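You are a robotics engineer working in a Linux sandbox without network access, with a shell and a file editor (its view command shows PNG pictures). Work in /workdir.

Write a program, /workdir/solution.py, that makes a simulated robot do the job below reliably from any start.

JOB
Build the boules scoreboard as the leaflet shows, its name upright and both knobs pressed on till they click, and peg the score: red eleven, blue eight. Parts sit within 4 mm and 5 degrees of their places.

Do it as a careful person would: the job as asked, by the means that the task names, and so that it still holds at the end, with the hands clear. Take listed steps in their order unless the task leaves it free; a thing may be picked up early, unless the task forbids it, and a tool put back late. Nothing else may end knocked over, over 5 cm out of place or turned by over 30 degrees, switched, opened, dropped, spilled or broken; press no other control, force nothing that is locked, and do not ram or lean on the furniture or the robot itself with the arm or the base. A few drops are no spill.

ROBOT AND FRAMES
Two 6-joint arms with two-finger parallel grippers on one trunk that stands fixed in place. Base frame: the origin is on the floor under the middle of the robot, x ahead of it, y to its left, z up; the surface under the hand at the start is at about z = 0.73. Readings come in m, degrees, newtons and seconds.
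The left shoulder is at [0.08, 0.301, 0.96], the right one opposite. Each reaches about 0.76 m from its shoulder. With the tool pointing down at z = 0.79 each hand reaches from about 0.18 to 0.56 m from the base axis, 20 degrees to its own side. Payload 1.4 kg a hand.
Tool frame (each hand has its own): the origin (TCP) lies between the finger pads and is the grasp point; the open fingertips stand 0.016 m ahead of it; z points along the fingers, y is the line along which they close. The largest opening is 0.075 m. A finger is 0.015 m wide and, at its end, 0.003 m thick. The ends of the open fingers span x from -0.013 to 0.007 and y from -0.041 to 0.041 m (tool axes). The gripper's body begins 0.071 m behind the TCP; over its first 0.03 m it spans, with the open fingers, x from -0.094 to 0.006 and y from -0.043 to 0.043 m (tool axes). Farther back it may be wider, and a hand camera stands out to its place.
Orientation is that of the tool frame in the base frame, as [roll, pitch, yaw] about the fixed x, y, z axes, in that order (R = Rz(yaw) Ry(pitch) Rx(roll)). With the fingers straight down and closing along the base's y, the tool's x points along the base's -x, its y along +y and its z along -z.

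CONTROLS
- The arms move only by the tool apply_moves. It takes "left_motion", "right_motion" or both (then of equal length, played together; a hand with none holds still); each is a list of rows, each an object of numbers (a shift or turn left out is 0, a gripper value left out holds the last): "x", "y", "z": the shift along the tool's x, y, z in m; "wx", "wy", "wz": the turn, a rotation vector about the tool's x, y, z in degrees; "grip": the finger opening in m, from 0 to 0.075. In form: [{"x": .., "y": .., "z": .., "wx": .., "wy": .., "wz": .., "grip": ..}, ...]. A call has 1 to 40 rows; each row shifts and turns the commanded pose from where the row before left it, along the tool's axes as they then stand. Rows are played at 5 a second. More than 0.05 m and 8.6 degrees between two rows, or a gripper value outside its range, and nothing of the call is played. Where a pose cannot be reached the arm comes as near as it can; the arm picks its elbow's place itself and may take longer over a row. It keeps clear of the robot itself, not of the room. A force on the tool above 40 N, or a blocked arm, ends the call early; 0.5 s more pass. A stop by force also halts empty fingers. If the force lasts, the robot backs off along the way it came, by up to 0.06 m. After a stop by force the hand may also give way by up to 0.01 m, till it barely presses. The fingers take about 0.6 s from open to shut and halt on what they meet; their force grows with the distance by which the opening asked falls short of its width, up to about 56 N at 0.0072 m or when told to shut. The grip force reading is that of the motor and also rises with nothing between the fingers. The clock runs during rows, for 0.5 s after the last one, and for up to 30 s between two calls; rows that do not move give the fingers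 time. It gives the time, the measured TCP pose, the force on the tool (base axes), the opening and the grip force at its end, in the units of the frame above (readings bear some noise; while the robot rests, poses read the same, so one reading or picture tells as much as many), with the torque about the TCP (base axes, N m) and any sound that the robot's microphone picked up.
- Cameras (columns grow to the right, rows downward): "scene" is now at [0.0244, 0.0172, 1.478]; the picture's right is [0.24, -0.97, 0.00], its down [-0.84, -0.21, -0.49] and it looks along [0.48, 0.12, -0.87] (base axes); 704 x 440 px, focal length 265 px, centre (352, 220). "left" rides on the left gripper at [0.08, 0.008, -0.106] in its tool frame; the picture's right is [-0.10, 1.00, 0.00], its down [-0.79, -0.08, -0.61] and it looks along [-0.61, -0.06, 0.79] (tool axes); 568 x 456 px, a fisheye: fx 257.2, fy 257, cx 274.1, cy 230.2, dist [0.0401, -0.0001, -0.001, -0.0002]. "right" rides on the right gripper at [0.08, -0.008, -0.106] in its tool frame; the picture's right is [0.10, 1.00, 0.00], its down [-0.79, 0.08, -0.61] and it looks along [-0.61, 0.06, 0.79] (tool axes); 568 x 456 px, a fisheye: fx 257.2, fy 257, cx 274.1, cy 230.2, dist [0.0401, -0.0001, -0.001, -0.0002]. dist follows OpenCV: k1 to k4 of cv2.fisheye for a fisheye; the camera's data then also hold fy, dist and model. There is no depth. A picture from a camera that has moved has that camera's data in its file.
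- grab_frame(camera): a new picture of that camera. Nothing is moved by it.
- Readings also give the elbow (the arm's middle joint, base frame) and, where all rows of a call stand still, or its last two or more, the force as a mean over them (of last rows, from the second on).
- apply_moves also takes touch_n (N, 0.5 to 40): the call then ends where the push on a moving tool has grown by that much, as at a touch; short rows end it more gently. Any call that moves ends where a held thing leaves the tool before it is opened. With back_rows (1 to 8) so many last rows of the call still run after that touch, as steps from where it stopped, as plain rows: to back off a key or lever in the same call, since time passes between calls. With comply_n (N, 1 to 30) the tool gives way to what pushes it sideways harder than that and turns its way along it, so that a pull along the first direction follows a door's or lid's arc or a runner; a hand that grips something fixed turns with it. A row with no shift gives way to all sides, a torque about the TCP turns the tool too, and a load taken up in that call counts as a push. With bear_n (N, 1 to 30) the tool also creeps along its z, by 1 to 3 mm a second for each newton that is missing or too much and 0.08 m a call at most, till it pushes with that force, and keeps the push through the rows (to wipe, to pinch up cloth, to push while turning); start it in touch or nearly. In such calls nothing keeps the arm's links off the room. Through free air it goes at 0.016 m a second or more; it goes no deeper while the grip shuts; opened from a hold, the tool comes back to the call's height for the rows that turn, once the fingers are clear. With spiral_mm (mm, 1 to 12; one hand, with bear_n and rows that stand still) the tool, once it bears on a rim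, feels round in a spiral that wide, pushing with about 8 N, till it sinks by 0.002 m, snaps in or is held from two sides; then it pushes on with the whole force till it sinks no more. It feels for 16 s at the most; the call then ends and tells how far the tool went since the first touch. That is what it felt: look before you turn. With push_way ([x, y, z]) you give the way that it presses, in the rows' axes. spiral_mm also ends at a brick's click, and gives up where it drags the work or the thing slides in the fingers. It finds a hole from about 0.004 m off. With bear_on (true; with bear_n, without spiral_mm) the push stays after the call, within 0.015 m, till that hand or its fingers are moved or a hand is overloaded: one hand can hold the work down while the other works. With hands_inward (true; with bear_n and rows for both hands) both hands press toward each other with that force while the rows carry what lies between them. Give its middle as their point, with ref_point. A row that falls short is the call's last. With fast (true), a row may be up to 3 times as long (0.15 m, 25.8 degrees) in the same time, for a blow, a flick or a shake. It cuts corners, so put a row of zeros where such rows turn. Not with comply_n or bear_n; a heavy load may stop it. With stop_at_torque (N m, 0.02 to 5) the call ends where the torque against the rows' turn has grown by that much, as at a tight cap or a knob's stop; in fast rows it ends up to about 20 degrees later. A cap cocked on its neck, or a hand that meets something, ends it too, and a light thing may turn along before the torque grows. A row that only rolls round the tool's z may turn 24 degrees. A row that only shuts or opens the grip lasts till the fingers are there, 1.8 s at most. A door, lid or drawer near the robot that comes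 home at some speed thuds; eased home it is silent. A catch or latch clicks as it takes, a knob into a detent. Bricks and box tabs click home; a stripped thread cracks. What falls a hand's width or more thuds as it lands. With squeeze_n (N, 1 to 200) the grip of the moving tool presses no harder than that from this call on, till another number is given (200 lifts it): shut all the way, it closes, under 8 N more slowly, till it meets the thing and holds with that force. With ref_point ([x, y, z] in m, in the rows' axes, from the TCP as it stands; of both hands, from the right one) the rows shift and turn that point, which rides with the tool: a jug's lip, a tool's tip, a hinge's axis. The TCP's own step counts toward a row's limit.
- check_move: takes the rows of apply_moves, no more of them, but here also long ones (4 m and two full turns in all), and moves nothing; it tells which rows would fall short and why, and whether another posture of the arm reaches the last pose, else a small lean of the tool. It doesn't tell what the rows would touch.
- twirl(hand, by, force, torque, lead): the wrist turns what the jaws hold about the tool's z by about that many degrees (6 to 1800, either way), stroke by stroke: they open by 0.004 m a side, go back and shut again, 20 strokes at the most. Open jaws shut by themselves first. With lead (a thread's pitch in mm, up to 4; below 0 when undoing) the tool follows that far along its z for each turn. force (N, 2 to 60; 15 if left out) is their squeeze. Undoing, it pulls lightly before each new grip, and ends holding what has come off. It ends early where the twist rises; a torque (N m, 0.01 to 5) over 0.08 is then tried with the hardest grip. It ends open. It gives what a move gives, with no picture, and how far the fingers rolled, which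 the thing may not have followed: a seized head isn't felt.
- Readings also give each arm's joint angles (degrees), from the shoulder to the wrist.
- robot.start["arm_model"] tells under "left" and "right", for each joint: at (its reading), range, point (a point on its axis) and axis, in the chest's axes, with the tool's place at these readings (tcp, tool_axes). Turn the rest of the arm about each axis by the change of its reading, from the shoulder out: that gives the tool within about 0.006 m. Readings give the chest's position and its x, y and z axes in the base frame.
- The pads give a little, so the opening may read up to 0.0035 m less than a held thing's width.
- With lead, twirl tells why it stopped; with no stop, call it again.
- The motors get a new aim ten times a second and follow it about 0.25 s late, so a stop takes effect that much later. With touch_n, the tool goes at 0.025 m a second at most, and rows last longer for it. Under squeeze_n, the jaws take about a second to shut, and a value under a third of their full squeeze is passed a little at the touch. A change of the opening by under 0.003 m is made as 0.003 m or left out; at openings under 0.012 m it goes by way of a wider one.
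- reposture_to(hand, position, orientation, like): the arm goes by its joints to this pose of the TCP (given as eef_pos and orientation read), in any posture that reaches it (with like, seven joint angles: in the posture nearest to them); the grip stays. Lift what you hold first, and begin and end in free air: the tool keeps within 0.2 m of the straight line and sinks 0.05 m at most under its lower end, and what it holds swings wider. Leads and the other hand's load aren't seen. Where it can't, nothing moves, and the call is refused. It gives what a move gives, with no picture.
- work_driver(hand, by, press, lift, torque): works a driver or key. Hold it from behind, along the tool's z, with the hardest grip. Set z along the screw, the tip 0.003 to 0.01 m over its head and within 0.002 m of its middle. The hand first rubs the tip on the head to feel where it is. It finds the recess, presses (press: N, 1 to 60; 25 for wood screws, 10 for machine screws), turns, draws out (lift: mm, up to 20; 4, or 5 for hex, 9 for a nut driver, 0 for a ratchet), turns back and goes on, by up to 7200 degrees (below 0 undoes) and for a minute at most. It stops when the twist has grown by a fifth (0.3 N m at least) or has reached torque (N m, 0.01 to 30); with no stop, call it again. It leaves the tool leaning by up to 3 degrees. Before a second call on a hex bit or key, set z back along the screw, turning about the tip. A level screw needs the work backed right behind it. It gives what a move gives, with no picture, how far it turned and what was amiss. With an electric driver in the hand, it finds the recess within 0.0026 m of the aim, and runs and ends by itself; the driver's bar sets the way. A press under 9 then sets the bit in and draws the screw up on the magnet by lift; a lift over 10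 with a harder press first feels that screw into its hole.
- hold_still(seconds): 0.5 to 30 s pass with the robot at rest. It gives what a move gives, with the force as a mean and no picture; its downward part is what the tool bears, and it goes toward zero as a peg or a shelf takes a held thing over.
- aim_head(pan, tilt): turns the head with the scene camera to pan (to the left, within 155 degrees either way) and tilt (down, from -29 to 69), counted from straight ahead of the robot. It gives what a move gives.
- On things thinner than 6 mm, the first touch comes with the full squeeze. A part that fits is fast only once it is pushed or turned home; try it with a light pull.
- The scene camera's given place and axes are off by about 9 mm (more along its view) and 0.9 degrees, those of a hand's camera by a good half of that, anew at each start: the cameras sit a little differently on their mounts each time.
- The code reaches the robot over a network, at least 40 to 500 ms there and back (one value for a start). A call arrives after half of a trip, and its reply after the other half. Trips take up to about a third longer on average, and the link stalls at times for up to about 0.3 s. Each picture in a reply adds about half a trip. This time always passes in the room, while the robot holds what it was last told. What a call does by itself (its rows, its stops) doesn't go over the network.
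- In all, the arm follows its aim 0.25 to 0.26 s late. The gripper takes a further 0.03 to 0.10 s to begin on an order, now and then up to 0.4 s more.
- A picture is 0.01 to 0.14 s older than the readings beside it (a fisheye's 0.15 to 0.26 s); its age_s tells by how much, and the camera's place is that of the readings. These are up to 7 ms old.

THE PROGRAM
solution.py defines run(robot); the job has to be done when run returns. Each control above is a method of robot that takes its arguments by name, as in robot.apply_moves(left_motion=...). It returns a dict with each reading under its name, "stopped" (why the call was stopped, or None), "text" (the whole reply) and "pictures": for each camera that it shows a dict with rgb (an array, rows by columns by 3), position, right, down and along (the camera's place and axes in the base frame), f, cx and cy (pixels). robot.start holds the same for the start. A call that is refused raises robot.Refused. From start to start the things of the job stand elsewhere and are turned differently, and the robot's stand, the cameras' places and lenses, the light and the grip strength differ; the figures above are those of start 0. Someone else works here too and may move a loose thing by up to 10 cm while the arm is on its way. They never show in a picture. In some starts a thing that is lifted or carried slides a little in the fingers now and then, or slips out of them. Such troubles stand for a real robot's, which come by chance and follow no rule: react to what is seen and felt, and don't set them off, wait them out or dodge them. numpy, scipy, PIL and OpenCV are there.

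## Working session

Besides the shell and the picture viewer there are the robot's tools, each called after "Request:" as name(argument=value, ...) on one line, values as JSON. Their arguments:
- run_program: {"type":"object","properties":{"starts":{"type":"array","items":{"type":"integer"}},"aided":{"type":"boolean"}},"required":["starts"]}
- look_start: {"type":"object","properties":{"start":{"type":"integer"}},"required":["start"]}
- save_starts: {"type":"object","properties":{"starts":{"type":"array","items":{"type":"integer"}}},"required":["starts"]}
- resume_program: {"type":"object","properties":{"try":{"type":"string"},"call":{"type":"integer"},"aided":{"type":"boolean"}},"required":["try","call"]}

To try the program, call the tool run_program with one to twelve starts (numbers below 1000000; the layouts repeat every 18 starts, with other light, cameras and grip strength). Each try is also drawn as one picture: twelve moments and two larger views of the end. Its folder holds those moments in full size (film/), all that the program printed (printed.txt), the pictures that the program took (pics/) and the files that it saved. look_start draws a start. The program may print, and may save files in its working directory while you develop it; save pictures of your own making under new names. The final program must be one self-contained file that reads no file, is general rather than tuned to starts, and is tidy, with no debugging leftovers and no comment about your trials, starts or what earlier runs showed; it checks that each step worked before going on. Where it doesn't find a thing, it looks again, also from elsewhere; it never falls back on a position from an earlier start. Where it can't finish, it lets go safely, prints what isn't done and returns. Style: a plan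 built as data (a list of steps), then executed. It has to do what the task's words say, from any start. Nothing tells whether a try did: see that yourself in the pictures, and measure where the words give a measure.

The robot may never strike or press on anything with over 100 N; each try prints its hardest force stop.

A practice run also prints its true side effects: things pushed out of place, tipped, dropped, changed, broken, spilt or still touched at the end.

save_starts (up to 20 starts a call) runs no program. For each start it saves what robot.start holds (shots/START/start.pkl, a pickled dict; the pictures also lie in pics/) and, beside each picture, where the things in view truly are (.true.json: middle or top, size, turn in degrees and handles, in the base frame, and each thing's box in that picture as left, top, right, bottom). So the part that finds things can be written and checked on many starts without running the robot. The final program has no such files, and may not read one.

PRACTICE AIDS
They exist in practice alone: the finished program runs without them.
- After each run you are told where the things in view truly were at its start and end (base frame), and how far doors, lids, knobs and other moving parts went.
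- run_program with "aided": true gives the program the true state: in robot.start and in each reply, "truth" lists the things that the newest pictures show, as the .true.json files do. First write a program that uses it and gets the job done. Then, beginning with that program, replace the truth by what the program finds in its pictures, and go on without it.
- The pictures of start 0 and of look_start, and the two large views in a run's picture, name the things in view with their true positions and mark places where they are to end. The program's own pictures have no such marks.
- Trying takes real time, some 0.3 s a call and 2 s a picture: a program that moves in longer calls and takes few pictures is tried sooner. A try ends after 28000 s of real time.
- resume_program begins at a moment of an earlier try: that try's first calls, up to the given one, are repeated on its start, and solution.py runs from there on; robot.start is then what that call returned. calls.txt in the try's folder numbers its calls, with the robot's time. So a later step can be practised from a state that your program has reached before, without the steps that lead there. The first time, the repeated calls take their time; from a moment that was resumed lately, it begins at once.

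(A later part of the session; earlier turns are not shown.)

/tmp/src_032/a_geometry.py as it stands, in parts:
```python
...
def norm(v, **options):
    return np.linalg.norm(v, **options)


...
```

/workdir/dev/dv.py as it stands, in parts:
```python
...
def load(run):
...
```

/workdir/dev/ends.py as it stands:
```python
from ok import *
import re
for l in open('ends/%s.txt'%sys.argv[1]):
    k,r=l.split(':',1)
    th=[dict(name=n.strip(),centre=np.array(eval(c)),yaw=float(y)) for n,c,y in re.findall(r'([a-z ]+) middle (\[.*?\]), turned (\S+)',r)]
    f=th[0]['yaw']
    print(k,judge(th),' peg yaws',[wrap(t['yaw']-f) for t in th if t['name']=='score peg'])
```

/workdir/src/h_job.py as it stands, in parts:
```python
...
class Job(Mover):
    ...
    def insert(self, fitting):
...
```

Request:
run_program(starts=[360,365,366,369,370,371,374,375,376,379,381,385])

```text
start 360: the program ran to its end; ended at 2166 s after 1255 calls; force stops 0; side effects: none; picture: runs/035_start360/film.png
truly, at the start (base frame, m): scoreboard foot middle [0.452, 0.267, 0.745], turned 91.0 degrees; red score post middle [0.372, 0.524, 0.739], turned -99.0 degrees; score peg middle [0.278, 0.112, 0.737], turned -126.0 degrees; blue score post middle [0.426, 0.436, 0.739], turned -96.0 degrees; score peg middle [0.31, -0.054, 0.737], turned -114.0 degrees; slate middle [0.571, 0.006, 0.816], turned -54.0 degrees; chalk stick middle [0.622, -0.064, 0.766], turned -54.0 degrees; jack ball middle [0.654, -0.108, 0.767], turned -54.0 degrees; name bar middle [0.305, 0.24, 0.742], turned -72.0 degrees; ball knob middle [0.431, 0.071, 0.747], turned 139.0 degrees; ball knob middle [0.357, 0.089, 0.747], turned 139.0 degrees; scoreboard leaflet middle [0.672,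 0.378, 0.863], turned -86.0 degrees
truly, at the end (base frame, m): scoreboard foot middle [0.44, 0.254, 0.745], turned -70.0 degrees; red score post middle [0.439, 0.319, 0.846], turned -70.0 degrees; score peg middle [0.47, 0.206, 0.856], turned -65.0 degrees; blue score post middle [0.482, 0.203, 0.846], turned -70.0 degrees; score peg middle [0.432, 0.309, 0.877], turned -73.0 degrees; slate middle [0.46, 0.262, 0.836], turned -70.0 degrees; chalk stick middle [0.424, 0.22, 0.767], turned -25.0 degrees; jack ball middle [0.407, 0.268, 0.771], turned -39.0 degrees; name bar middle [0.461, 0.261, 0.933], turned 111.0 degrees; ball knob middle [0.483, 0.2, 0.962], turned 158.0 degrees; ball knob middle [0.438, 0.322, 0.962], turned -131.0 degrees
slide the slate between the posts: stopped in row 6 (left hand): the held thing left the tool; the commanded pose is now the measured one
slide the slate between the posts: the slate slipped out
press the left knob on till it clicks: stopped in row 6 (left hand): the held thing left the tool; the commanded pose is now the measured one
press the left knob on till it clicks: the first knob slipped out
press the left knob on till it clicks: the first knob isn't home
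press the left knob on till it clicks: the first knob isn't where it was
peg red 11: the first peg isn't home
peg blue 8: the second peg isn't home
The board is built and the score is pegged.

start 365: the program ran to its end; ended at 1293 s after 823 calls; force stops 0; side effects: none; picture: runs/035_start365/film.png
truly, at the start (base frame, m): scoreboard foot middle [0.416, 0.458, 0.745], turned -42.0 degrees; red score post middle [0.125, 0.656, 0.739], turned -71.0 degrees; score peg middle [0.41, 0.17, 0.737], turned -16.0 degrees; blue score post middle [0.201, 0.553, 0.739], turned -54.0 degrees; score peg middle [0.418, 0.098, 0.737], turned -10.0 degrees; slate middle [0.559, 0.304, 0.816], turned -45.0 degrees; chalk stick middle [0.62, 0.242, 0.766], turned -45.0 degrees; jack ball middle [0.658, 0.204, 0.767], turned -45.0 degrees; name bar middle [0.348, 0.295, 0.742], turned -66.0 degrees; ball knob middle [0.456, 0.226, 0.747], turned 141.0 degrees; slate holder middle [0.598, 0.265, 0.743], turned -45.0 degrees
truly, at the end (base frame, m): scoreboard foot middle [0.349, 0.445, 0.745], turned -1.0 degrees; red score post middle [0.288, 0.469, 0.846], turned -1.0 degrees; score peg middle [0.295, 0.458, 0.877], turned 0.0 degrees; blue score post middle [0.412, 0.466, 0.846], turned -1.0 degrees; score peg middle [0.405, 0.456, 0.856], turned -1.0 degrees; slate middle [0.348, 0.467, 0.836], turned -1.0 degrees; chalk stick middle [0.374, 0.419, 0.767], turned 14.0 degrees; jack ball middle [0.324, 0.42, 0.771], turned -170.0 degrees; name bar middle [0.35, 0.467, 0.933], turned -1.0 degrees; ball knob middle [0.415, 0.466, 0.962], turned 171.0 degrees; ball knob middle [0.285, 0.469, 0.962], turned -139.0 degrees; scoreboard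 leaflet middle [0.458, 0.701, 0.863], turned -46.0 degrees
The board is built and the score is pegged.

start 366: the program ran to its end; ended at 1541 s after 932 calls; force stops 0; side effects: none; picture: runs/035_start366/film.png
truly, at the start (base frame, m): scoreboard foot middle [0.419, 0.119, 0.745], turned 139.0 degrees; red score post middle [0.336, 0.374, 0.739], turned -98.0 degrees; score peg middle [0.25, -0.105, 0.737], turned -76.0 degrees; blue score post middle [0.379, 0.285, 0.739], turned -90.0 degrees; score peg middle [0.211, -0.156, 0.737], turned -127.0 degrees; slate middle [0.516, -0.145, 0.816], turned -107.0 degrees; chalk stick middle [0.49, -0.228, 0.766], turned -107.0 degrees; jack ball middle [0.474, -0.279, 0.767], turned -107.0 degrees; name bar middle [0.347, -0.158, 0.742], turned -65.0 degrees; ball knob middle [0.509, -0.352, 0.747], turned -132.0 degrees; ball knob middle [0.198, 0.162, 0.747], turned 0.0 degrees; scoreboard leaflet middle [0.672, 0.183, 0.863], turned -91.0 degrees; slate holder middle [0.5, -0.197, 0.743], turned -107.0 degrees
truly, at the end (base frame, m): scoreboard foot middle [0.388, 0.003, 0.745], turned -140.0 degrees; red score post middle [0.45, 0.026, 0.846], turned -140.0 degrees; score peg middle [0.438, 0.029, 0.877], turned -139.0 degrees; blue score post middle [0.355, -0.054, 0.846], turned -140.0 degrees; score peg middle [0.354, -0.042, 0.856], turned -139.0 degrees; slate middle [0.402, -0.014, 0.836], turned -140.0 degrees; chalk stick middle [0.352, 0.007, 0.767], turned -155.0 degrees; jack ball middle [0.391, 0.039, 0.771], turned 44.0 degrees; name bar middle [0.402, -0.014, 0.933], turned -139.0 degrees; ball knob middle [0.452, 0.028, 0.962], turned -105.0 degrees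; ball knob middle [0.353, -0.056, 0.962], turned -16.0 degrees
The board is built and the score is pegged.

start 369: the program ran to its end; ended at 1769 s after 930 calls; force stops 0; side effects: none; picture: runs/035_start369/film.png
truly, at the start (base frame, m): scoreboard foot middle [0.382, 0.001, 0.745], turned -91.0 degrees; red score post middle [0.387, 0.334, 0.739], turned -95.0 degrees; score peg middle [0.261, -0.171, 0.737], turned -89.0 degrees; blue score post middle [0.334, 0.249, 0.739], turned -86.0 degrees; score peg middle [0.255, -0.212, 0.737], turned -88.0 degrees; slate middle [0.547, -0.216, 0.816], turned -119.0 degrees; chalk stick middle [0.505, -0.292, 0.766], turned -119.0 degrees; jack ball middle [0.479, -0.339, 0.767], turned -119.0 degrees; name bar middle [0.43, 0.18, 0.742], turned 174.0 degrees; ball knob middle [0.239, -0.119, 0.747], turned -152.0 degrees; ball knob middle [0.32, -0.188, 0.747], turned 132.0 degrees; slate holder middle [0.52, -0.264, 0.743], turned -119.0 degrees; scoreboard leaflet middle [0.667, 0.203, 0.863], turned -88.0 degrees
truly, at the end (base frame, m): scoreboard foot middle [0.401, -0.004, 0.745], turned -141.0 degrees; red score post middle [0.463, 0.018, 0.846], turned -141.0 degrees; score peg middle [0.366, -0.048, 0.855], turned -140.0 degrees; blue score post middle [0.367, -0.061, 0.846], turned -141.0 degrees; score peg middle [0.45, 0.021, 0.877], turned -140.0 degrees; slate middle [0.414, -0.023, 0.836], turned -141.0 degrees; chalk stick middle [0.365, 0.0, 0.767], turned -81.0 degrees; jack ball middle [0.404, 0.032, 0.771], turned 32.0 degrees; name bar middle [0.415, -0.021, 0.933], turned -141.0 degrees; ball knob middle [0.364, -0.063, 0.962], turned 168.0 degrees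; ball knob middle [0.465, 0.02, 0.962], turned 81.0 degrees
press the left knob on till it clicks: no clear way
The board is built and the score is pegged.

start 370: the program ran to its end; ended at 1711 s after 868 calls; force stops 0; side effects: none; picture: runs/035_start370/film.png
truly, at the start (base frame, m): scoreboard foot middle [0.481, 0.152, 0.745], turned 64.0 degrees; red score post middle [0.424, 0.455, 0.739], turned -61.0 degrees; score peg middle [0.3, -0.103, 0.737], turned -94.0 degrees; blue score post middle [0.434, 0.333, 0.739], turned -89.0 degrees; score peg middle [0.368, -0.106, 0.737], turned -98.0 degrees; slate middle [0.564, -0.1, 0.816], turned -74.0 degrees; chalk stick middle [0.588, -0.183, 0.766], turned -74.0 degrees; jack ball middle [0.603, -0.235, 0.767], turned -74.0 degrees; name bar middle [0.317, 0.185, 0.742], turned -93.0 degrees; ball knob middle [0.436, -0.157, 0.747], turned 161.0 degrees; ball knob middle [0.376, -0.273, 0.747], turned -60.0 degrees; scoreboard leaflet middle [0.711, 0.217, 0.863], turned -86.0 degrees
truly, at the end (base frame, m): scoreboard foot middle [0.428, 0.072, 0.745], turned -92.0 degrees; red score post middle [0.451, 0.134, 0.846], turned -92.0 degrees; score peg middle [0.438, 0.017, 0.856], turned -87.0 degrees; blue score post middle [0.448, 0.01, 0.846], turned -92.0 degrees; score peg middle [0.441, 0.127, 0.877], turned -80.0 degrees; slate middle [0.45, 0.071, 0.836], turned -91.0 degrees; chalk stick middle [0.401, 0.048, 0.767], turned -46.0 degrees; jack ball middle [0.402, 0.098, 0.771], turned -62.0 degrees; name bar middle [0.45, 0.072, 0.933], turned -91.0 degrees; ball knob middle [0.448, 0.007, 0.962], turned -173.0 degrees; ball knob middle [0.452, 0.137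, 0.962], turned 7.0 degrees
The board is built and the score is pegged.

start 371: the program ran to its end; ended at 1804 s after 1027 calls; force stops 0; side effects: none; picture: runs/035_start371/film.png
truly, at the start (base frame, m): scoreboard foot middle [0.537, 0.209, 0.745], turned -111.0 degrees; red score post middle [0.44, 0.488, 0.739], turned -99.0 degrees; score peg middle [0.357, 0.066, 0.737], turned -121.0 degrees; blue score post middle [0.444, 0.389, 0.739], turned -84.0 degrees; score peg middle [0.387, -0.111, 0.737], turned -61.0 degrees; slate middle [0.557, -0.043, 0.816], turned -101.0 degrees; chalk stick middle [0.539, -0.128, 0.766], turned -101.0 degrees; jack ball middle [0.528, -0.181, 0.767], turned -101.0 degrees; name bar middle [0.408, 0.067, 0.742], turned 91.0 degrees; ball knob middle [0.691, 0.012, 0.747], turned -165.0 degrees; ball knob middle [0.386, 0.216, 0.747], turned 154.0 degrees; slate holder middle [0.546, -0.097, 0.743], turned -101.0 degrees
truly, at the end (base frame, m): scoreboard foot middle [0.407, -0.044, 0.745], turned -90.0 degrees; red score post middle [0.43, 0.018, 0.846], turned -90.0 degrees; score peg middle [0.418, -0.1, 0.855], turned -89.0 degrees; blue score post middle [0.429, -0.106, 0.846], turned -90.0 degrees; score peg middle [0.419, 0.01, 0.876], turned -87.0 degrees; slate middle [0.429, -0.045, 0.836], turned -90.0 degrees; chalk stick middle [0.381, -0.069, 0.767], turned -121.0 degrees; jack ball middle [0.381, -0.019, 0.771], turned 29.0 degrees; name bar middle [0.429, -0.044, 0.933], turned 90.0 degrees; ball knob middle [0.43, 0.021, 0.962], turned -138.0 degrees; ball knob middle [0.429, -0.109, 0.962], turned 91.0 degrees
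make room for the board: something stops the fingers before the first knob
The board is built and the score is pegged.

start 374: the program ran to its end; ended at 1658 s after 1071 calls; force stops 0; side effects: none; picture: runs/035_start374/film.png
truly, at the start (base frame, m): scoreboard foot middle [0.609, 0.259, 0.745], turned -72.0 degrees; red score post middle [0.491, 0.568, 0.739], turned -74.0 degrees; score peg middle [0.405, 0.008, 0.737], turned -118.0 degrees; blue score post middle [0.481, 0.448, 0.739], turned -86.0 degrees; score peg middle [0.386, -0.075, 0.737], turned -70.0 degrees; slate middle [0.497, 0.005, 0.816], turned -87.0 degrees; chalk stick middle [0.501, -0.082, 0.766], turned -87.0 degrees; jack ball middle [0.504, -0.135, 0.767], turned -87.0 degrees; name bar middle [0.414, 0.167, 0.742], turned -94.0 degrees; ball knob middle [0.36, 0.22, 0.747], turned 156.0 degrees; ball knob middle [0.489, 0.261, 0.747], turned -169.0 degrees
truly, at the end (base frame, m): scoreboard foot middle [0.474, 0.427, 0.745], turned -1.0 degrees; red score post middle [0.413, 0.451, 0.846], turned -1.0 degrees; blue score post middle [0.536, 0.448, 0.846], turned -1.0 degrees; score peg middle [0.42, 0.44, 0.877], turned -5.0 degrees; slate middle [0.473, 0.449, 0.836], turned -1.0 degrees; chalk stick middle [0.498, 0.401, 0.767], turned 13.0 degrees; jack ball middle [0.449, 0.402, 0.771], turned -35.0 degrees; name bar middle [0.475, 0.449, 0.933], turned -2.0 degrees; ball knob middle [0.41, 0.451, 0.962], turned -161.0 degrees; ball knob middle [0.539, 0.448, 0.962], turned -167.0 degrees
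lay the foot ready: something stops the fingers before the foot
The board is built and the score is pegged.

start 375: the program ran to its end; ended at 1742 s after 971 calls; force stops 0; side effects: none; picture: runs/035_start375/film.png
truly, at the start (base frame, m): scoreboard foot middle [0.453, 0.135, 0.745], turned -95.0 degrees; red score post middle [0.439, 0.42, 0.739], turned -64.0 degrees; score peg middle [0.354, -0.128, 0.737], turned -80.0 degrees; blue score post middle [0.391, 0.292, 0.739], turned -90.0 degrees; score peg middle [0.255, -0.092, 0.737], turned -61.0 degrees; slate middle [0.493, -0.148, 0.816], turned -99.0 degrees; chalk stick middle [0.479, -0.234, 0.766], turned -99.0 degrees; jack ball middle [0.471, -0.287, 0.767], turned -99.0 degrees; name bar middle [0.29, 0.079, 0.742], turned 134.0 degrees; ball knob middle [0.474, -0.01, 0.747], turned 4.0 degrees; ball knob middle [0.405, -0.086, 0.747], turned 15.0 degrees; slate holder middle [0.485, -0.202, 0.743], turned -99.0 degrees; scoreboard leaflet middle [0.698, 0.25, 0.863], turned -79.0 degrees
truly, at the end (base frame, m): scoreboard foot middle [0.388, 0.106, 0.745], turned -130.0 degrees; red score post middle [0.445, 0.139, 0.846], turned -130.0 degrees; score peg middle [0.432, 0.14, 0.877], turned -130.0 degrees; blue score post middle [0.365, 0.045, 0.846], turned -130.0 degrees; score peg middle [0.361, 0.057, 0.855], turned -129.0 degrees; slate middle [0.404, 0.092, 0.836], turned -130.0 degrees; chalk stick middle [0.352, 0.103, 0.767], turned -100.0 degrees; jack ball middle [0.384, 0.142, 0.771], turned -103.0 degrees; name bar middle [0.404, 0.092, 0.933], turned 50.0 degrees; ball knob middle [0.363, 0.043, 0.962], turned 26.0 degrees; ball knob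 middle [0.446, 0.141, 0.962], turned 34.0 degrees
The board is built and the score is pegged.

start 376: the program ran to its end; ended at 1451 s after 816 calls; force stops 0; side effects: none; picture: runs/035_start376/film.png
truly, at the start (base frame, m): scoreboard foot middle [0.469, 0.066, 0.745], turned 177.0 degrees; red score post middle [0.454, 0.468, 0.739], turned -120.0 degrees; score peg middle [0.351, -0.075, 0.737], turned -127.0 degrees; blue score post middle [0.503, 0.347, 0.739], turned -89.0 degrees; score peg middle [0.265, -0.093, 0.737], turned -103.0 degrees; slate middle [0.554, -0.122, 0.816], turned -104.0 degrees; chalk stick middle [0.532, -0.206, 0.766], turned -104.0 degrees; jack ball middle [0.518, -0.258, 0.767], turned -104.0 degrees; name bar middle [0.405, 0.222, 0.742], turned 41.0 degrees; ball knob middle [0.359, -0.224, 0.747], turned -80.0 degrees; ball knob middle [0.303, 0.114, 0.747], turned -97.0 degrees; slate holder middle [0.54, -0.175, 0.743], turned -104.0 degrees; scoreboard leaflet middle [0.733, 0.154, 0.863], turned -89.0 degrees
truly, at the end (base frame, m): scoreboard foot middle [0.48, 0.037, 0.745], turned -141.0 degrees; red score post middle [0.542, 0.058, 0.846], turned -141.0 degrees; score peg middle [0.444, -0.007, 0.856], turned -139.0 degrees; blue score post middle [0.446, -0.019, 0.846], turned -141.0 degrees; score peg middle [0.53, 0.062, 0.876], turned -139.0 degrees; slate middle [0.494, 0.02, 0.836], turned -141.0 degrees; chalk stick middle [0.444, 0.042, 0.767], turned -112.0 degrees; jack ball middle [0.484, 0.073, 0.771], turned -97.0 degrees; name bar middle [0.494, 0.019, 0.933], turned 39.0 degrees; ball knob middle [0.545, 0.06, 0.962], turned -54.0 degrees; ball knob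 middle [0.443, -0.021, 0.962], turned -129.0 degrees
The board is built and the score is pegged.

start 379: the program ran to its end; ended at 1811 s after 1009 calls; force stops 0; side effects: none; picture: runs/035_start379/film.png
truly, at the start (base frame, m): scoreboard foot middle [0.491, 0.198, 0.745], turned 176.0 degrees; red score post middle [0.492, 0.458, 0.739], turned -90.0 degrees; score peg middle [0.33, -0.094, 0.737], turned -55.0 degrees; blue score post middle [0.426, 0.358, 0.739], turned -97.0 degrees; score peg middle [0.403, -0.03, 0.737], turned -103.0 degrees; slate middle [0.489, 0.002, 0.816], turned -71.0 degrees; chalk stick middle [0.517, -0.08, 0.766], turned -71.0 degrees; jack ball middle [0.534, -0.131, 0.767], turned -71.0 degrees; name bar middle [0.316, 0.121, 0.742], turned 101.0 degrees; ball knob middle [0.446, 0.099, 0.747], turned 117.0 degrees; ball knob middle [0.463, -0.2, 0.747], turned 147.0 degrees; slate holder middle [0.506, -0.05, 0.743], turned -71.0 degrees
truly, at the end (base frame, m): scoreboard foot middle [0.49, 0.207, 0.745], turned 177.0 degrees; red score post middle [0.551, 0.182, 0.846], turned 177.0 degrees; score peg middle [0.435, 0.199, 0.856], turned -180.0 degrees; blue score post middle [0.427, 0.189, 0.846], turned 177.0 degrees; score peg middle [0.544, 0.193, 0.877], turned 177.0 degrees; slate middle [0.488, 0.185, 0.836], turned -3.0 degrees; chalk stick middle [0.467, 0.234, 0.767], turned -78.0 degrees; jack ball middle [0.517, 0.232, 0.771], turned -3.0 degrees; name bar middle [0.489, 0.185, 0.933], turned 177.0 degrees; ball knob middle [0.424, 0.189, 0.962], turned 89.0 degrees; ball knob middle [0.554, 0.182, 0.962], turned -128.0 degrees
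make room for the board: stopped in row 6 (left hand): the held thing left the tool; the commanded pose is now the measured one
stand the red post on the left: the second knob slipped out
peg blue 8: the second peg isn't home
The board is built and the score is pegged.

start 381: the program ran to its end; ended at 1648 s after 918 calls; force stops 0; side effects: none; picture: runs/035_start381/film.png
truly, at the start (base frame, m): scoreboard foot middle [0.574, 0.059, 0.745], turned 41.0 degrees; red score post middle [0.461, 0.385, 0.739], turned -86.0 degrees; score peg middle [0.516, -0.09, 0.737], turned -116.0 degrees; blue score post middle [0.523, 0.3, 0.739], turned -92.0 degrees; score peg middle [0.372, -0.087, 0.737], turned -54.0 degrees; slate middle [0.644, -0.141, 0.816], turned -60.0 degrees; chalk stick middle [0.687, -0.217, 0.766], turned -60.0 degrees; jack ball middle [0.713, -0.264, 0.767], turned -60.0 degrees; name bar middle [0.386, 0.153, 0.742], turned -113.0 degrees; ball knob middle [0.521, -0.309, 0.747], turned 171.0 degrees; ball knob middle [0.509, -0.202, 0.747], turned 39.0 degrees; slate holder middle [0.671, -0.189, 0.743], turned -60.0 degrees
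truly, at the end (base frame, m): scoreboard foot middle [0.482, -0.024, 0.745], turned -90.0 degrees; red score post middle [0.503, 0.039, 0.846], turned -90.0 degrees; score peg middle [0.492, 0.032, 0.876], turned -94.0 degrees; blue score post middle [0.504, -0.086, 0.846], turned -89.0 degrees; score peg middle [0.494, -0.079, 0.856], turned -85.0 degrees; slate middle [0.504, -0.022, 0.836], turned -89.0 degrees; chalk stick middle [0.456, -0.049, 0.767], turned -44.0 degrees; jack ball middle [0.455, 0.001, 0.771], turned 45.0 degrees; name bar middle [0.504, -0.023, 0.933], turned -89.0 degrees; ball knob middle [0.504, -0.089, 0.962], turned -146.0 degrees; ball knob middle [0.503, 0.042, 0.962], turned 80.0 degrees
The board is built and the score is pegged.

start 385: the program ran to its end; ended at 1914 s after 1080 calls; force stops 0; side effects: none; picture: runs/035_start385/film.png
truly, at the start (base frame, m): scoreboard foot middle [0.534, 0.159, 0.745], turned -64.0 degrees; red score post middle [0.455, 0.409, 0.739], turned -88.0 degrees; score peg middle [0.448, -0.032, 0.737], turned -99.0 degrees; blue score post middle [0.535, 0.328, 0.739], turned -86.0 degrees; score peg middle [0.439, -0.075, 0.737], turned -70.0 degrees; slate middle [0.672, -0.098, 0.816], turned -114.0 degrees; chalk stick middle [0.637, -0.177, 0.766], turned -114.0 degrees; jack ball middle [0.615, -0.227, 0.767], turned -114.0 degrees; name bar middle [0.368, 0.112, 0.742], turned -78.0 degrees; ball knob middle [0.432, -0.209, 0.747], turned -107.0 degrees; ball knob middle [0.481, -0.201, 0.747], turned -7.0 degrees; slate holder middle [0.65, -0.148, 0.743], turned -114.0 degrees
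truly, at the end (base frame, m): scoreboard foot middle [0.493, 0.006, 0.745], turned -110.0 degrees; red score post middle [0.535, 0.057, 0.846], turned -110.0 degrees; score peg middle [0.522, 0.055, 0.876], turned -110.0 degrees; blue score post middle [0.493, -0.06, 0.846], turned -110.0 degrees; score peg middle [0.485, -0.049, 0.855], turned -106.0 degrees; slate middle [0.514, -0.001, 0.836], turned -109.0 degrees; chalk stick middle [0.46, -0.009, 0.767], turned -110.0 degrees; jack ball middle [0.477, 0.039, 0.771], turned 45.0 degrees; name bar middle [0.514, -0.001, 0.933], turned -109.0 degrees; ball knob middle [0.492, -0.062, 0.962], turned -69.0 degrees; ball knob middle [0.536, 0.06, 0.962], turned 38.0 degrees
peg red 11: the first peg isn't home
peg blue 8: the second peg isn't home
peg blue 8: the second peg isn't home
The board is built and the score is pegged.
```

```bash
cd /workdir/dev; cat > ends/035.txt <<'E'
360: scoreboard foot middle [0.44, 0.254, 0.745], turned -70.0 degrees; red score post middle [0.439, 0.319, 0.846], turned -70.0 degrees; score peg middle [0.47, 0.206, 0.856], turned -65.0 degrees; blue score post middle [0.482, 0.203, 0.846], turned -70.0 degrees; score peg middle [0.432, 0.309, 0.877], turned -73.0 degrees; slate middle [0.46, 0.262, 0.836], turned -70.0 degrees; chalk stick middle [0.424, 0.22, 0.767], turned -25.0 degrees; jack ball middle [0.407, 0.268, 0.771], turned -39.0 degrees; name bar middle [0.461, 0.261, 0.933], turned 111.0 degrees; ball knob middle [0.483, 0.2, 0.962], turned 158.0 degrees; ball knob middle [0.438, 0.322, 0.962], turned -131.0 degrees
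365: scoreboard foot middle [0.349, 0.445, 0.745], turned -1.0 degrees; red score post middle [0.288, 0.469, 0.846], turned -1.0 degrees; score peg middle [0.295, 0.458, 0.877], turned 0.0 degrees; blue score post middle [0.412, 0.466, 0.846], turned -1.0 degrees; score peg middle [0.405, 0.456, 0.856], turned -1.0 degrees; slate middle [0.348, 0.467, 0.836], turned -1.0 degrees; chalk stick middle [0.374, 0.419, 0.767], turned 14.0 degrees; jack ball middle [0.324, 0.42, 0.771], turned -170.0 degrees; name bar middle [0.35, 0.467, 0.933], turned -1.0 degrees; ball knob middle [0.415, 0.466, 0.962], turned 171.0 degrees; ball knob middle [0.285, 0.469, 0.962], turned -139.0 degrees
366: scoreboard foot middle [0.388, 0.003, 0.745], turned -140.0 degrees; red score post middle [0.45, 0.026, 0.846], turned -140.0 degrees; score peg middle [0.438, 0.029, 0.877], turned -139.0 degrees; blue score post middle [0.355, -0.054, 0.846], turned -140.0 degrees; score peg middle [0.354, -0.042, 0.856], turned -139.0 degrees; slate middle [0.402, -0.014, 0.836], turned -140.0 degrees; chalk stick middle [0.352, 0.007, 0.767], turned -155.0 degrees; jack ball middle [0.391, 0.039, 0.771], turned 44.0 degrees; name bar middle [0.402, -0.014, 0.933], turned -139.0 degrees; ball knob middle [0.452, 0.028, 0.962], turned -105.0 degrees; ball knob middle [0.353, -0.056, 0.962], turned -16.0 degrees
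369: scoreboard foot middle [0.401, -0.004, 0.745], turned -141.0 degrees; red score post middle [0.463, 0.018, 0.846], turned -141.0 degrees; score peg middle [0.366, -0.048, 0.855], turned -140.0 degrees; blue score post middle [0.367, -0.061, 0.846], turned -141.0 degrees; score peg middle [0.45, 0.021, 0.877], turned -140.0 degrees; slate middle [0.414, -0.023, 0.836], turned -141.0 degrees; chalk stick middle [0.365, 0.0, 0.767], turned -81.0 degrees; jack ball middle [0.404, 0.032, 0.771], turned 32.0 degrees; name bar middle [0.415, -0.021, 0.933], turned -141.0 degrees; ball knob middle [0.364, -0.063, 0.962], turned 168.0 degrees; ball knob middle [0.465, 0.02, 0.962], turned 81.0 degrees
370: scoreboard foot middle [0.428, 0.072, 0.745], turned -92.0 degrees; red score post middle [0.451, 0.134, 0.846], turned -92.0 degrees; score peg middle [0.438, 0.017, 0.856], turned -87.0 degrees; blue score post middle [0.448, 0.01, 0.846], turned -92.0 degrees; score peg middle [0.441, 0.127, 0.877], turned -80.0 degrees; slate middle [0.45, 0.071, 0.836], turned -91.0 degrees; chalk stick middle [0.401, 0.048, 0.767], turned -46.0 degrees; jack ball middle [0.402, 0.098, 0.771], turned -62.0 degrees; name bar middle [0.45, 0.072, 0.933], turned -91.0 degrees; ball knob middle [0.448, 0.007, 0.962], turned -173.0 degrees; ball knob middle [0.452, 0.137, 0.962], turned 7.0 degrees
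371: scoreboard foot middle [0.407, -0.044, 0.745], turned -90.0 degrees; red score post middle [0.43, 0.018, 0.846], turned -90.0 degrees; score peg middle [0.418, -0.1, 0.855], turned -89.0 degrees; blue score post middle [0.429, -0.106, 0.846], turned -90.0 degrees; score peg middle [0.419, 0.01, 0.876], turned -87.0 degrees; slate middle [0.429, -0.045, 0.836], turned -90.0 degrees; chalk stick middle [0.381, -0.069, 0.767], turned -121.0 degrees; jack ball middle [0.381, -0.019, 0.771], turned 29.0 degrees; name bar middle [0.429, -0.044, 0.933], turned 90.0 degrees; ball knob middle [0.43, 0.021, 0.962], turned -138.0 degrees; ball knob middle [0.429, -0.109, 0.962], turned 91.0 degrees
374: scoreboard foot middle [0.474, 0.427, 0.745], turned -1.0 degrees; red score post middle [0.413, 0.451, 0.846], turned -1.0 degrees; blue score post middle [0.536, 0.448, 0.846], turned -1.0 degrees; score peg middle [0.42, 0.44, 0.877], turned -5.0 degrees; slate middle [0.473, 0.449, 0.836], turned -1.0 degrees; chalk stick middle [0.498, 0.401, 0.767], turned 13.0 degrees; jack ball middle [0.449, 0.402, 0.771], turned -35.0 degrees; name bar middle [0.475, 0.449, 0.933], turned -2.0 degrees; ball knob middle [0.41, 0.451, 0.962], turned -161.0 degrees; ball knob middle [0.539, 0.448, 0.962], turned -167.0 degrees
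375: scoreboard foot middle [0.388, 0.106, 0.745], turned -130.0 degrees; red score post middle [0.445, 0.139, 0.846], turned -130.0 degrees; score peg middle [0.432, 0.14, 0.877], turned -130.0 degrees; blue score post middle [0.365, 0.045, 0.846], turned -130.0 degrees; score peg middle [0.361, 0.057, 0.855], turned -129.0 degrees; slate middle [0.404, 0.092, 0.836], turned -130.0 degrees; chalk stick middle [0.352, 0.103, 0.767], turned -100.0 degrees; jack ball middle [0.384, 0.142, 0.771], turned -103.0 degrees; name bar middle [0.404, 0.092, 0.933], turned 50.0 degrees; ball knob middle [0.363, 0.043, 0.962], turned 26.0 degrees; ball knob middle [0.446, 0.141, 0.962], turned 34.0 degrees
376: scoreboard foot middle [0.48, 0.037, 0.745], turned -141.0 degrees; red score post middle [0.542, 0.058, 0.846], turned -141.0 degrees; score peg middle [0.444, -0.007, 0.856], turned -139.0 degrees; blue score post middle [0.446, -0.019, 0.846], turned -141.0 degrees; score peg middle [0.53, 0.062, 0.876], turned -139.0 degrees; slate middle [0.494, 0.02, 0.836], turned -141.0 degrees; chalk stick middle [0.444, 0.042, 0.767], turned -112.0 degrees; jack ball middle [0.484, 0.073, 0.771], turned -97.0 degrees; name bar middle [0.494, 0.019, 0.933], turned 39.0 degrees; ball knob middle [0.545, 0.06, 0.962], turned -54.0 degrees; ball knob middle [0.443, -0.021, 0.962], turned -129.0 degrees
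379: scoreboard foot middle [0.49, 0.207, 0.745], turned 177.0 degrees; red score post middle [0.551, 0.182, 0.846], turned 177.0 degrees; score peg middle [0.435, 0.199, 0.856], turned -180.0 degrees; blue score post middle [0.427, 0.189, 0.846], turned 177.0 degrees; score peg middle [0.544, 0.193, 0.877], turned 177.0 degrees; slate middle [0.488, 0.185, 0.836], turned -3.0 degrees; chalk stick middle [0.467, 0.234, 0.767], turned -78.0 degrees; jack ball middle [0.517, 0.232, 0.771], turned -3.0 degrees; name bar middle [0.489, 0.185, 0.933], turned 177.0 degrees; ball knob middle [0.424, 0.189, 0.962], turned 89.0 degrees; ball knob middle [0.554, 0.182, 0.962], turned -128.0 degrees
381: scoreboard foot middle [0.482, -0.024, 0.745], turned -90.0 degrees; red score post middle [0.503, 0.039, 0.846], turned -90.0 degrees; score peg middle [0.492, 0.032, 0.876], turned -94.0 degrees; blue score post middle [0.504, -0.086, 0.846], turned -89.0 degrees; score peg middle [0.494, -0.079, 0.856], turned -85.0 degrees; slate middle [0.504, -0.022, 0.836], turned -89.0 degrees; chalk stick middle [0.456, -0.049, 0.767], turned -44.0 degrees; jack ball middle [0.455, 0.001, 0.771], turned 45.0 degrees; name bar middle [0.504, -0.023, 0.933], turned -89.0 degrees; ball knob middle [0.504, -0.089, 0.962], turned -146.0 degrees; ball knob middle [0.503, 0.042, 0.962], turned 80.0 degrees
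385: scoreboard foot middle [0.493, 0.006, 0.745], turned -110.0 degrees; red score post middle [0.535, 0.057, 0.846], turned -110.0 degrees; score peg middle [0.522, 0.055, 0.876], turned -110.0 degrees; blue score post middle [0.493, -0.06, 0.846], turned -110.0 degrees; score peg middle [0.485, -0.049, 0.855], turned -106.0 degrees; slate middle [0.514, -0.001, 0.836], turned -109.0 degrees; chalk stick middle [0.46, -0.009, 0.767], turned -110.0 degrees; jack ball middle [0.477, 0.039, 0.771], turned 45.0 degrees; name bar middle [0.514, -0.001, 0.933], turned -109.0 degrees; ball knob middle [0.492, -0.062, 0.962], turned -69.0 degrees; ball knob middle [0.536, 0.06, 0.962], turned 38.0 degrees
E
python ends.py 035; cd ..; cmp solution.py runs/035_start360/solution.py && echo delivered-is-tested; cp solution.py /tmp/final_035.py; ls runs/035_start374/pics | tail -8; for r in runs/035_start*; do echo -n "$r: "; ls $r/pics | grep png | tail -4 | tr '\n' ' '; echo; done; cat runs/035_start374/pics/$(ls runs/035_start374/pics | grep json | tail -1) | head -c 600; tail -3 runs/035_start374/calls.txt | cut -c1-200
```

```text
360 0.9 0.3 0.8 0.6/1 0.7 0.5 1.6 0.6 0.8 0.7  peg yaws [5.0, -3.0]
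365 1.1 0.6 1.4 0.6 1.1 0.6 0.6 0.7 1.1 1.1  peg yaws [1.0, 0.0]
366 0.4 0.5 0.2 0.2/1 0.1 0.7 0.2 0.6 0.9 1.2  peg yaws [1.0, 1.0]
369 0.1 0.9 2.1 0.2 0.4 1.1 0.5 0.1 1.3 0.8  peg yaws [1.0, 1.0]
370 1.4 0.8 0.2/1 0.8/1 0.8 0.8 0.2 0.9 0.8 0.8  peg yaws [5.0, 12.0]
371 1.0 0.0 1.0 0.0 1.0 0.0 0.0 0.0 1.2 1.2  peg yaws [1.0, 3.0]
374 1.1 0.4 1.4 0.6/1 1.1 0.4 0.7 0.7 1.1 111.3  peg yaws [-4.0]
375 0.5 0.6 0.9 0.9 0.9 0.9 0.6 0.2 0.9 0.9  peg yaws [0.0, 1.0]
376 0.9 0.4 0.2 0.9 1.0 0.3 0.6 0.9 0.8 0.8  peg yaws [2.0, 2.0]
379 0.3 0.7 0.8 0.2 0.4 0.6 0.7 0.8 0.7 0.9  peg yaws [3.0, 0.0]
381 1.4 0.0/1 2.0/1 1.0/1 1.4 0.0 0.0 1.0 1.9 0.7  peg yaws [-4.0, 5.0]
385 0.3 0.6 0.6/1 0.6/1 0.5 0.8 0.4 0.6 1.5 0.8  peg yaws [0.0, 4.0]
delivered-is-tested
972_left.json
972_left.png
976_left.json
976_left.png
995_left.json
995_left.png
999_left.json
999_left.png
runs/035_start360: 971_left.png 982_left.png 988_left.png 992_left.png 
runs/035_start365: 867_left.png 868_right.png 870_left.png 871_right.png 
runs/035_start366: 967_right.png 982_left.png 983_right.png 984_scene.png 
runs/035_start369: 979_right.png 980_scene.png 982_left.png 983_right.png 
runs/035_start370: 917_left.png 918_right.png 922_left.png 923_right.png 
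runs/035_start371: 978_left.png 979_right.png 991_right.png 995_right.png 
runs/035_start374: 972_left.png 976_left.png 995_left.png 999_left.png 
runs/035_start375: 970_right.png 991_left.png 992_right.png 999_left.png 
runs/035_start376: 862_right.png 863_scene.png 865_left.png 866_right.png 
runs/035_start379: 988_right.png 992_left.png 993_right.png 999_left.png 
runs/035_start381: 957_right.png 970_left.png 971_right.png 972_scene.png 
runs/035_start385: 977_left.png 978_right.png 995_left.png 996_right.png 
{"position": [0.3213, 0.3984, 0.98], "right": [0.7199, -0.0956, 0.6875], "down": [-0.1519, -0.9882, 0.0215], "along": [0.6773, -0.1199, -0.7259], "f": 257.2, "cx": 274.1, "cy": 230.2, "fy": 257.0, "dist": [0.0401, -0.0001, -0.001, -0.0002], "model": "fisheye", "age_s": 0.238}1069 1653.4 s apply_moves
1070 1653.5 s check_move
1071 1658.2 s apply_moves
```

```bash
cd /workdir; cat > /tmp/endviews.py <<'E'
import glob, json, re, sys, numpy as np, cv2
from PIL import Image, ImageDraw
sys.path.insert(0,'/workdir/dev')
tiles=[]
for l in open('/workdir/dev/ends/035.txt'):
    k,r=l.split(':',1)
    c,y=re.findall(r'foot middle (\[.*?\]), turned (\S+)',r)[0]; c=np.array(eval(c)); y=np.radians(float(y))
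    ex=np.array([np.cos(y),np.sin(y),0]); ey=np.array([-np.sin(y),np.cos(y),0])
    mid=c+0.022*ey+[0,0,0.12]
    fs=sorted(glob.glob(f'/workdir/runs/035_start{k}/pics/*.png'),key=lambda f:int(f.split('/')[-1].split('_')[0]))
    best=None
    for f in [f for f in fs if 'scene' not in f][-4:]:
        J=json.load(open(f[:-3]+'json')); d=mid-np.array(J['position']); n=np.linalg.norm(d)
        s=(d@ey/n)*(d@np.array(J['along'])/n>0.7)/n**0.5
        if best is None or s>best[0]: best=(s,f,J)
    s,f,J=best
    u,v=np.meshgrid(np.linspace(-.14,.14,320),np.linspace(.135,-.145,320))
    P=mid-0.01*ey+u[...,None]*ex+v[...,None]*np.array([0,0,1.])-np.array(J['position'])
    Q=P@np.array([J['right'],J['down'],J['along']]).T
    rr=np.hypot(Q[...,0],Q[...,1]); th=np.arctan2(rr,Q[...,2]); D=J['dist']; td=th*(1+D[0]*th**2+D[1]*th**4+D[2]*th**6+D[3]*th**8)
    mx=(J['cx']+J['f']*td*Q[...,0]/rr).astype(np.float32); my=(J['cy']+J['fy']*td*Q[...,1]/rr).astype(np.float32)
    im=Image.fromarray(cv2.remap(np.array(Image.open(f).convert('RGB')),mx,my,cv2.INTER_CUBIC))
    ImageDraw.Draw(im).text((3,3),k+' '+f.split('/')[-1],fill=(0,255,0)); tiles.append(im)
M=Image.new('RGB',(1280,960))
for i,t in enumerate(tiles): M.paste(t,(320*(i%4),320*(i//4)))
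M.save('/tmp/ends035.png')
E
python /tmp/endviews.py
```

```text
(no output)
```

View /tmp/ends035.png

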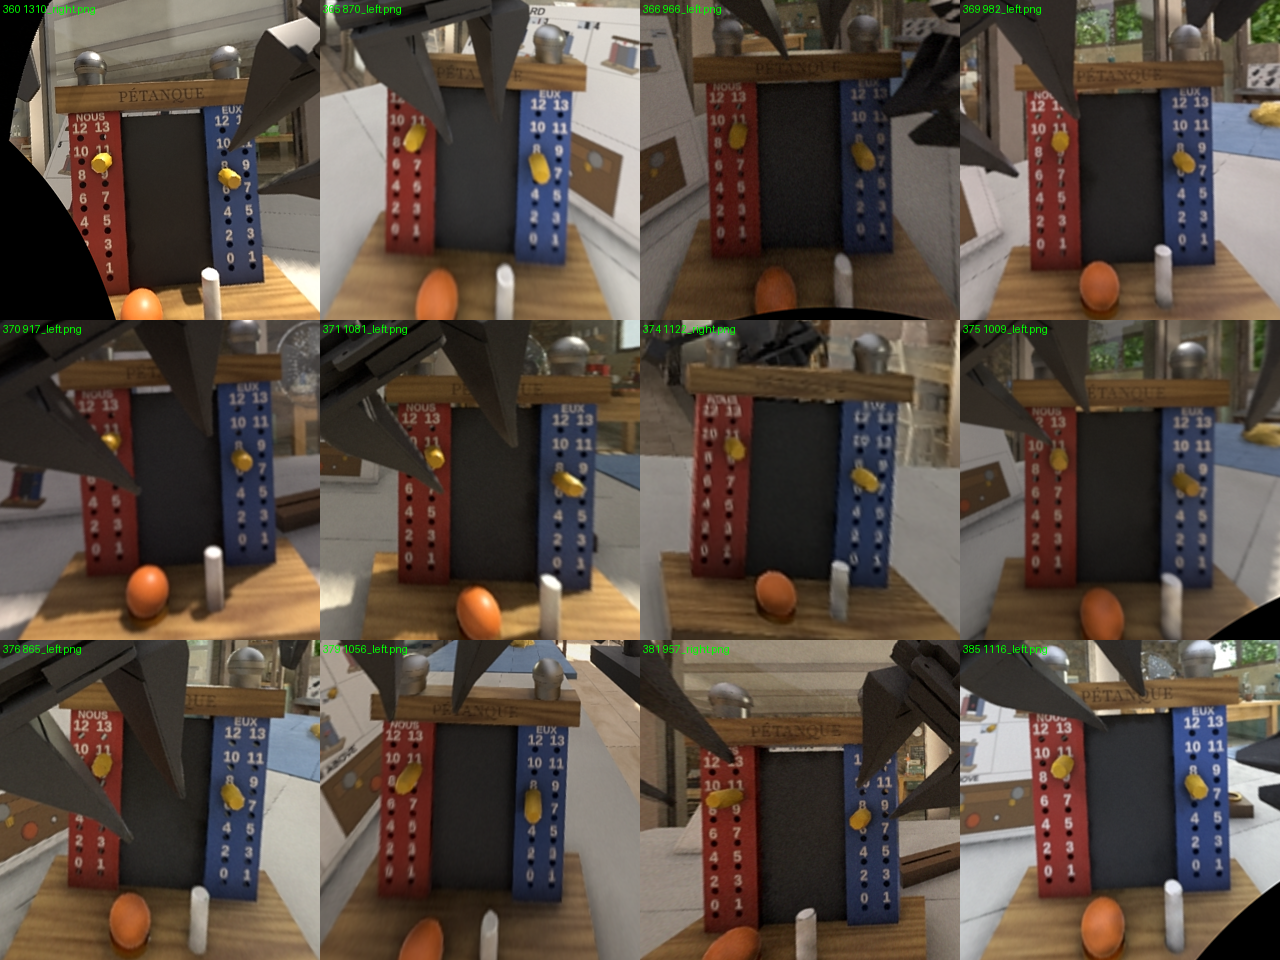

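```bash
cd /workdir; cat > /tmp/barviews.py <<'E'
import glob, json, re, numpy as np, cv2
from PIL import Image, ImageDraw, ImageOps
M=Image.new('RGB',(1280,900)); row=0
for l in open('/workdir/dev/ends/035.txt'):
    k,r=l.split(':',1)
    if k not in('370','371','374'): continue
    y=np.radians(float(re.findall(r'foot middle \[.*?\], turned (\S+)',r)[0])); mid=np.array(eval(re.findall(r'name bar middle (\[.*?\])',r)[0]))
    ex=np.array([np.cos(y),np.sin(y),0]); ey=np.array([-np.sin(y),np.cos(y),0])
    fs=sorted(glob.glob(f'/workdir/runs/035_start{k}/pics/*.png'),key=lambda f:int(f.split('/')[-1].split('_')[0]))
    fs=[f for f in fs if 'scene' not in f]; C=[]
    for f in fs[int(len(fs)*.6):]:
        J=json.load(open(f[:-3]+'json')); d=mid-np.array(J['position']); n=np.linalg.norm(d)
        C.append((abs(d@ey)/n*(d@np.array(J['along'])/n>0.6)/n,f,J,np.sign(d@ey)))
    C.sort(key=lambda c:-c[0]); pick=[]
    for c in C:
        if all(np.linalg.norm(np.array(c[2]['position'])-p[2]['position'])>.03 for p in pick): pick.append(c)
    for i,(s,f,J,sg) in enumerate(pick[:6]):
        u,v=np.meshgrid(np.linspace(-.085,.085,426),np.linspace(.03,-.03,150))
        P=mid-0.012*sg*ey+sg*u[...,None]*ex+v[...,None]*np.array([0,0,1.])-np.array(J['position'])
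        Q=P@np.array([J['right'],J['down'],J['along']]).T
        rr=np.hypot(Q[...,0],Q[...,1]); th=np.arctan2(rr,Q[...,2]); D=J['dist']; td=th*(1+D[0]*th**2+D[1]*th**4)
        im=Image.fromarray(cv2.remap(np.array(Image.open(f).convert('RGB')),(J['cx']+J['f']*td*Q[...,0]/rr).astype(np.float32),(J['cy']+J['fy']*td*Q[...,1]/rr).astype(np.float32),cv2.INTER_CUBIC))
        im=im.point(lambda p:255*(p/255)**.7); ImageDraw.Draw(im).text((3,3),k+' '+f.split('/')[-1],fill=(0,255,0)); M.paste(im,(427*(i%3),300*row+150*(i//3)))
    row+=1
M.save('/tmp/bars035.png')
E
python /tmp/barviews.py; python -c "
from PIL import Image
im=Image.open('/workdir/runs/035_start374/film.png'); print(im.size); w,h=im.size; im.crop((0,int(h*.55),w,h)).save('/tmp/f374.png')"
```

```text
(1280, 1000)
```

View /tmp/bars035.png

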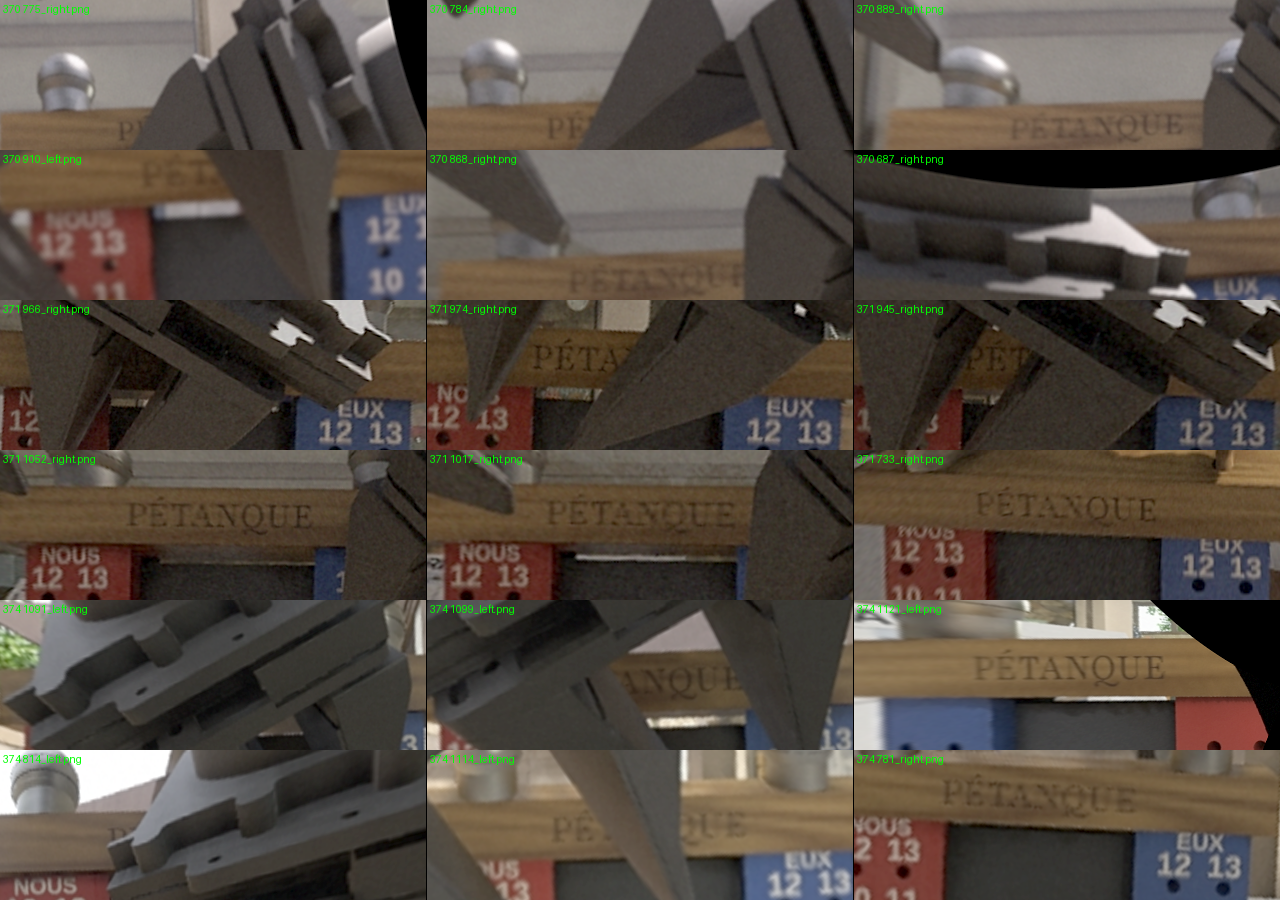

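View /tmp/f374.png

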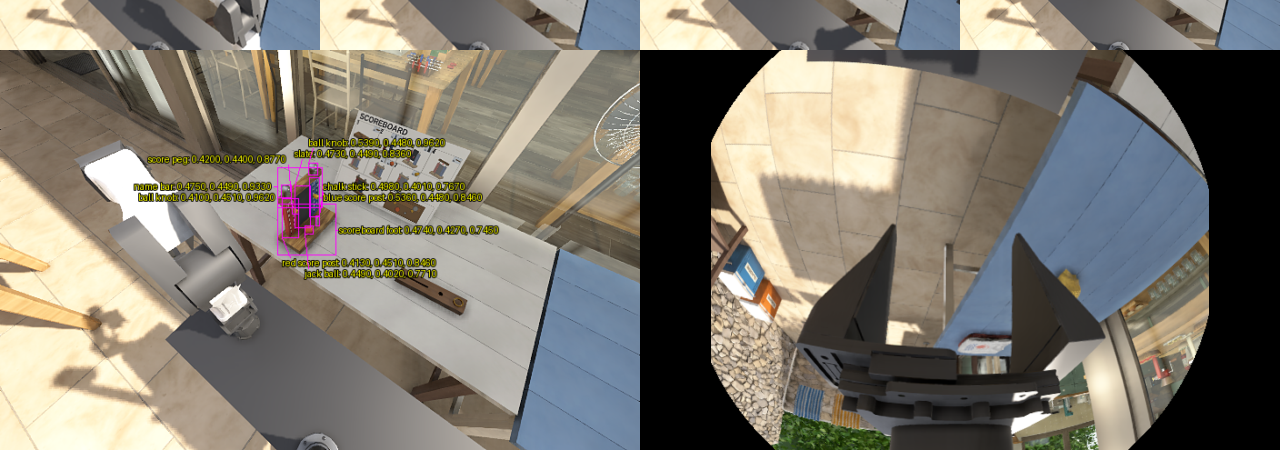

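```bash
cd /workdir; cmp solution.py runs/035_start385/solution.py && echo "delivered file = tested file"; grep -n -E "^(import|from) " solution.py; grep -c -i -E "open\(|pickle|np\.load|truth|development only" solution.py; python -c "import solution; print(callable(solution.run))"; rm -rf __pycache__
```

```text
delivered file = tested file
8:import itertools
9:import math
10:from collections import Counter
11:from dataclasses import dataclass
13:import cv2
14:import numpy as np
15:from scipy.linalg import block_diag
16:from scipy.spatial import ConvexHull
17:from scipy.spatial.transform import Rotation
0
True
```

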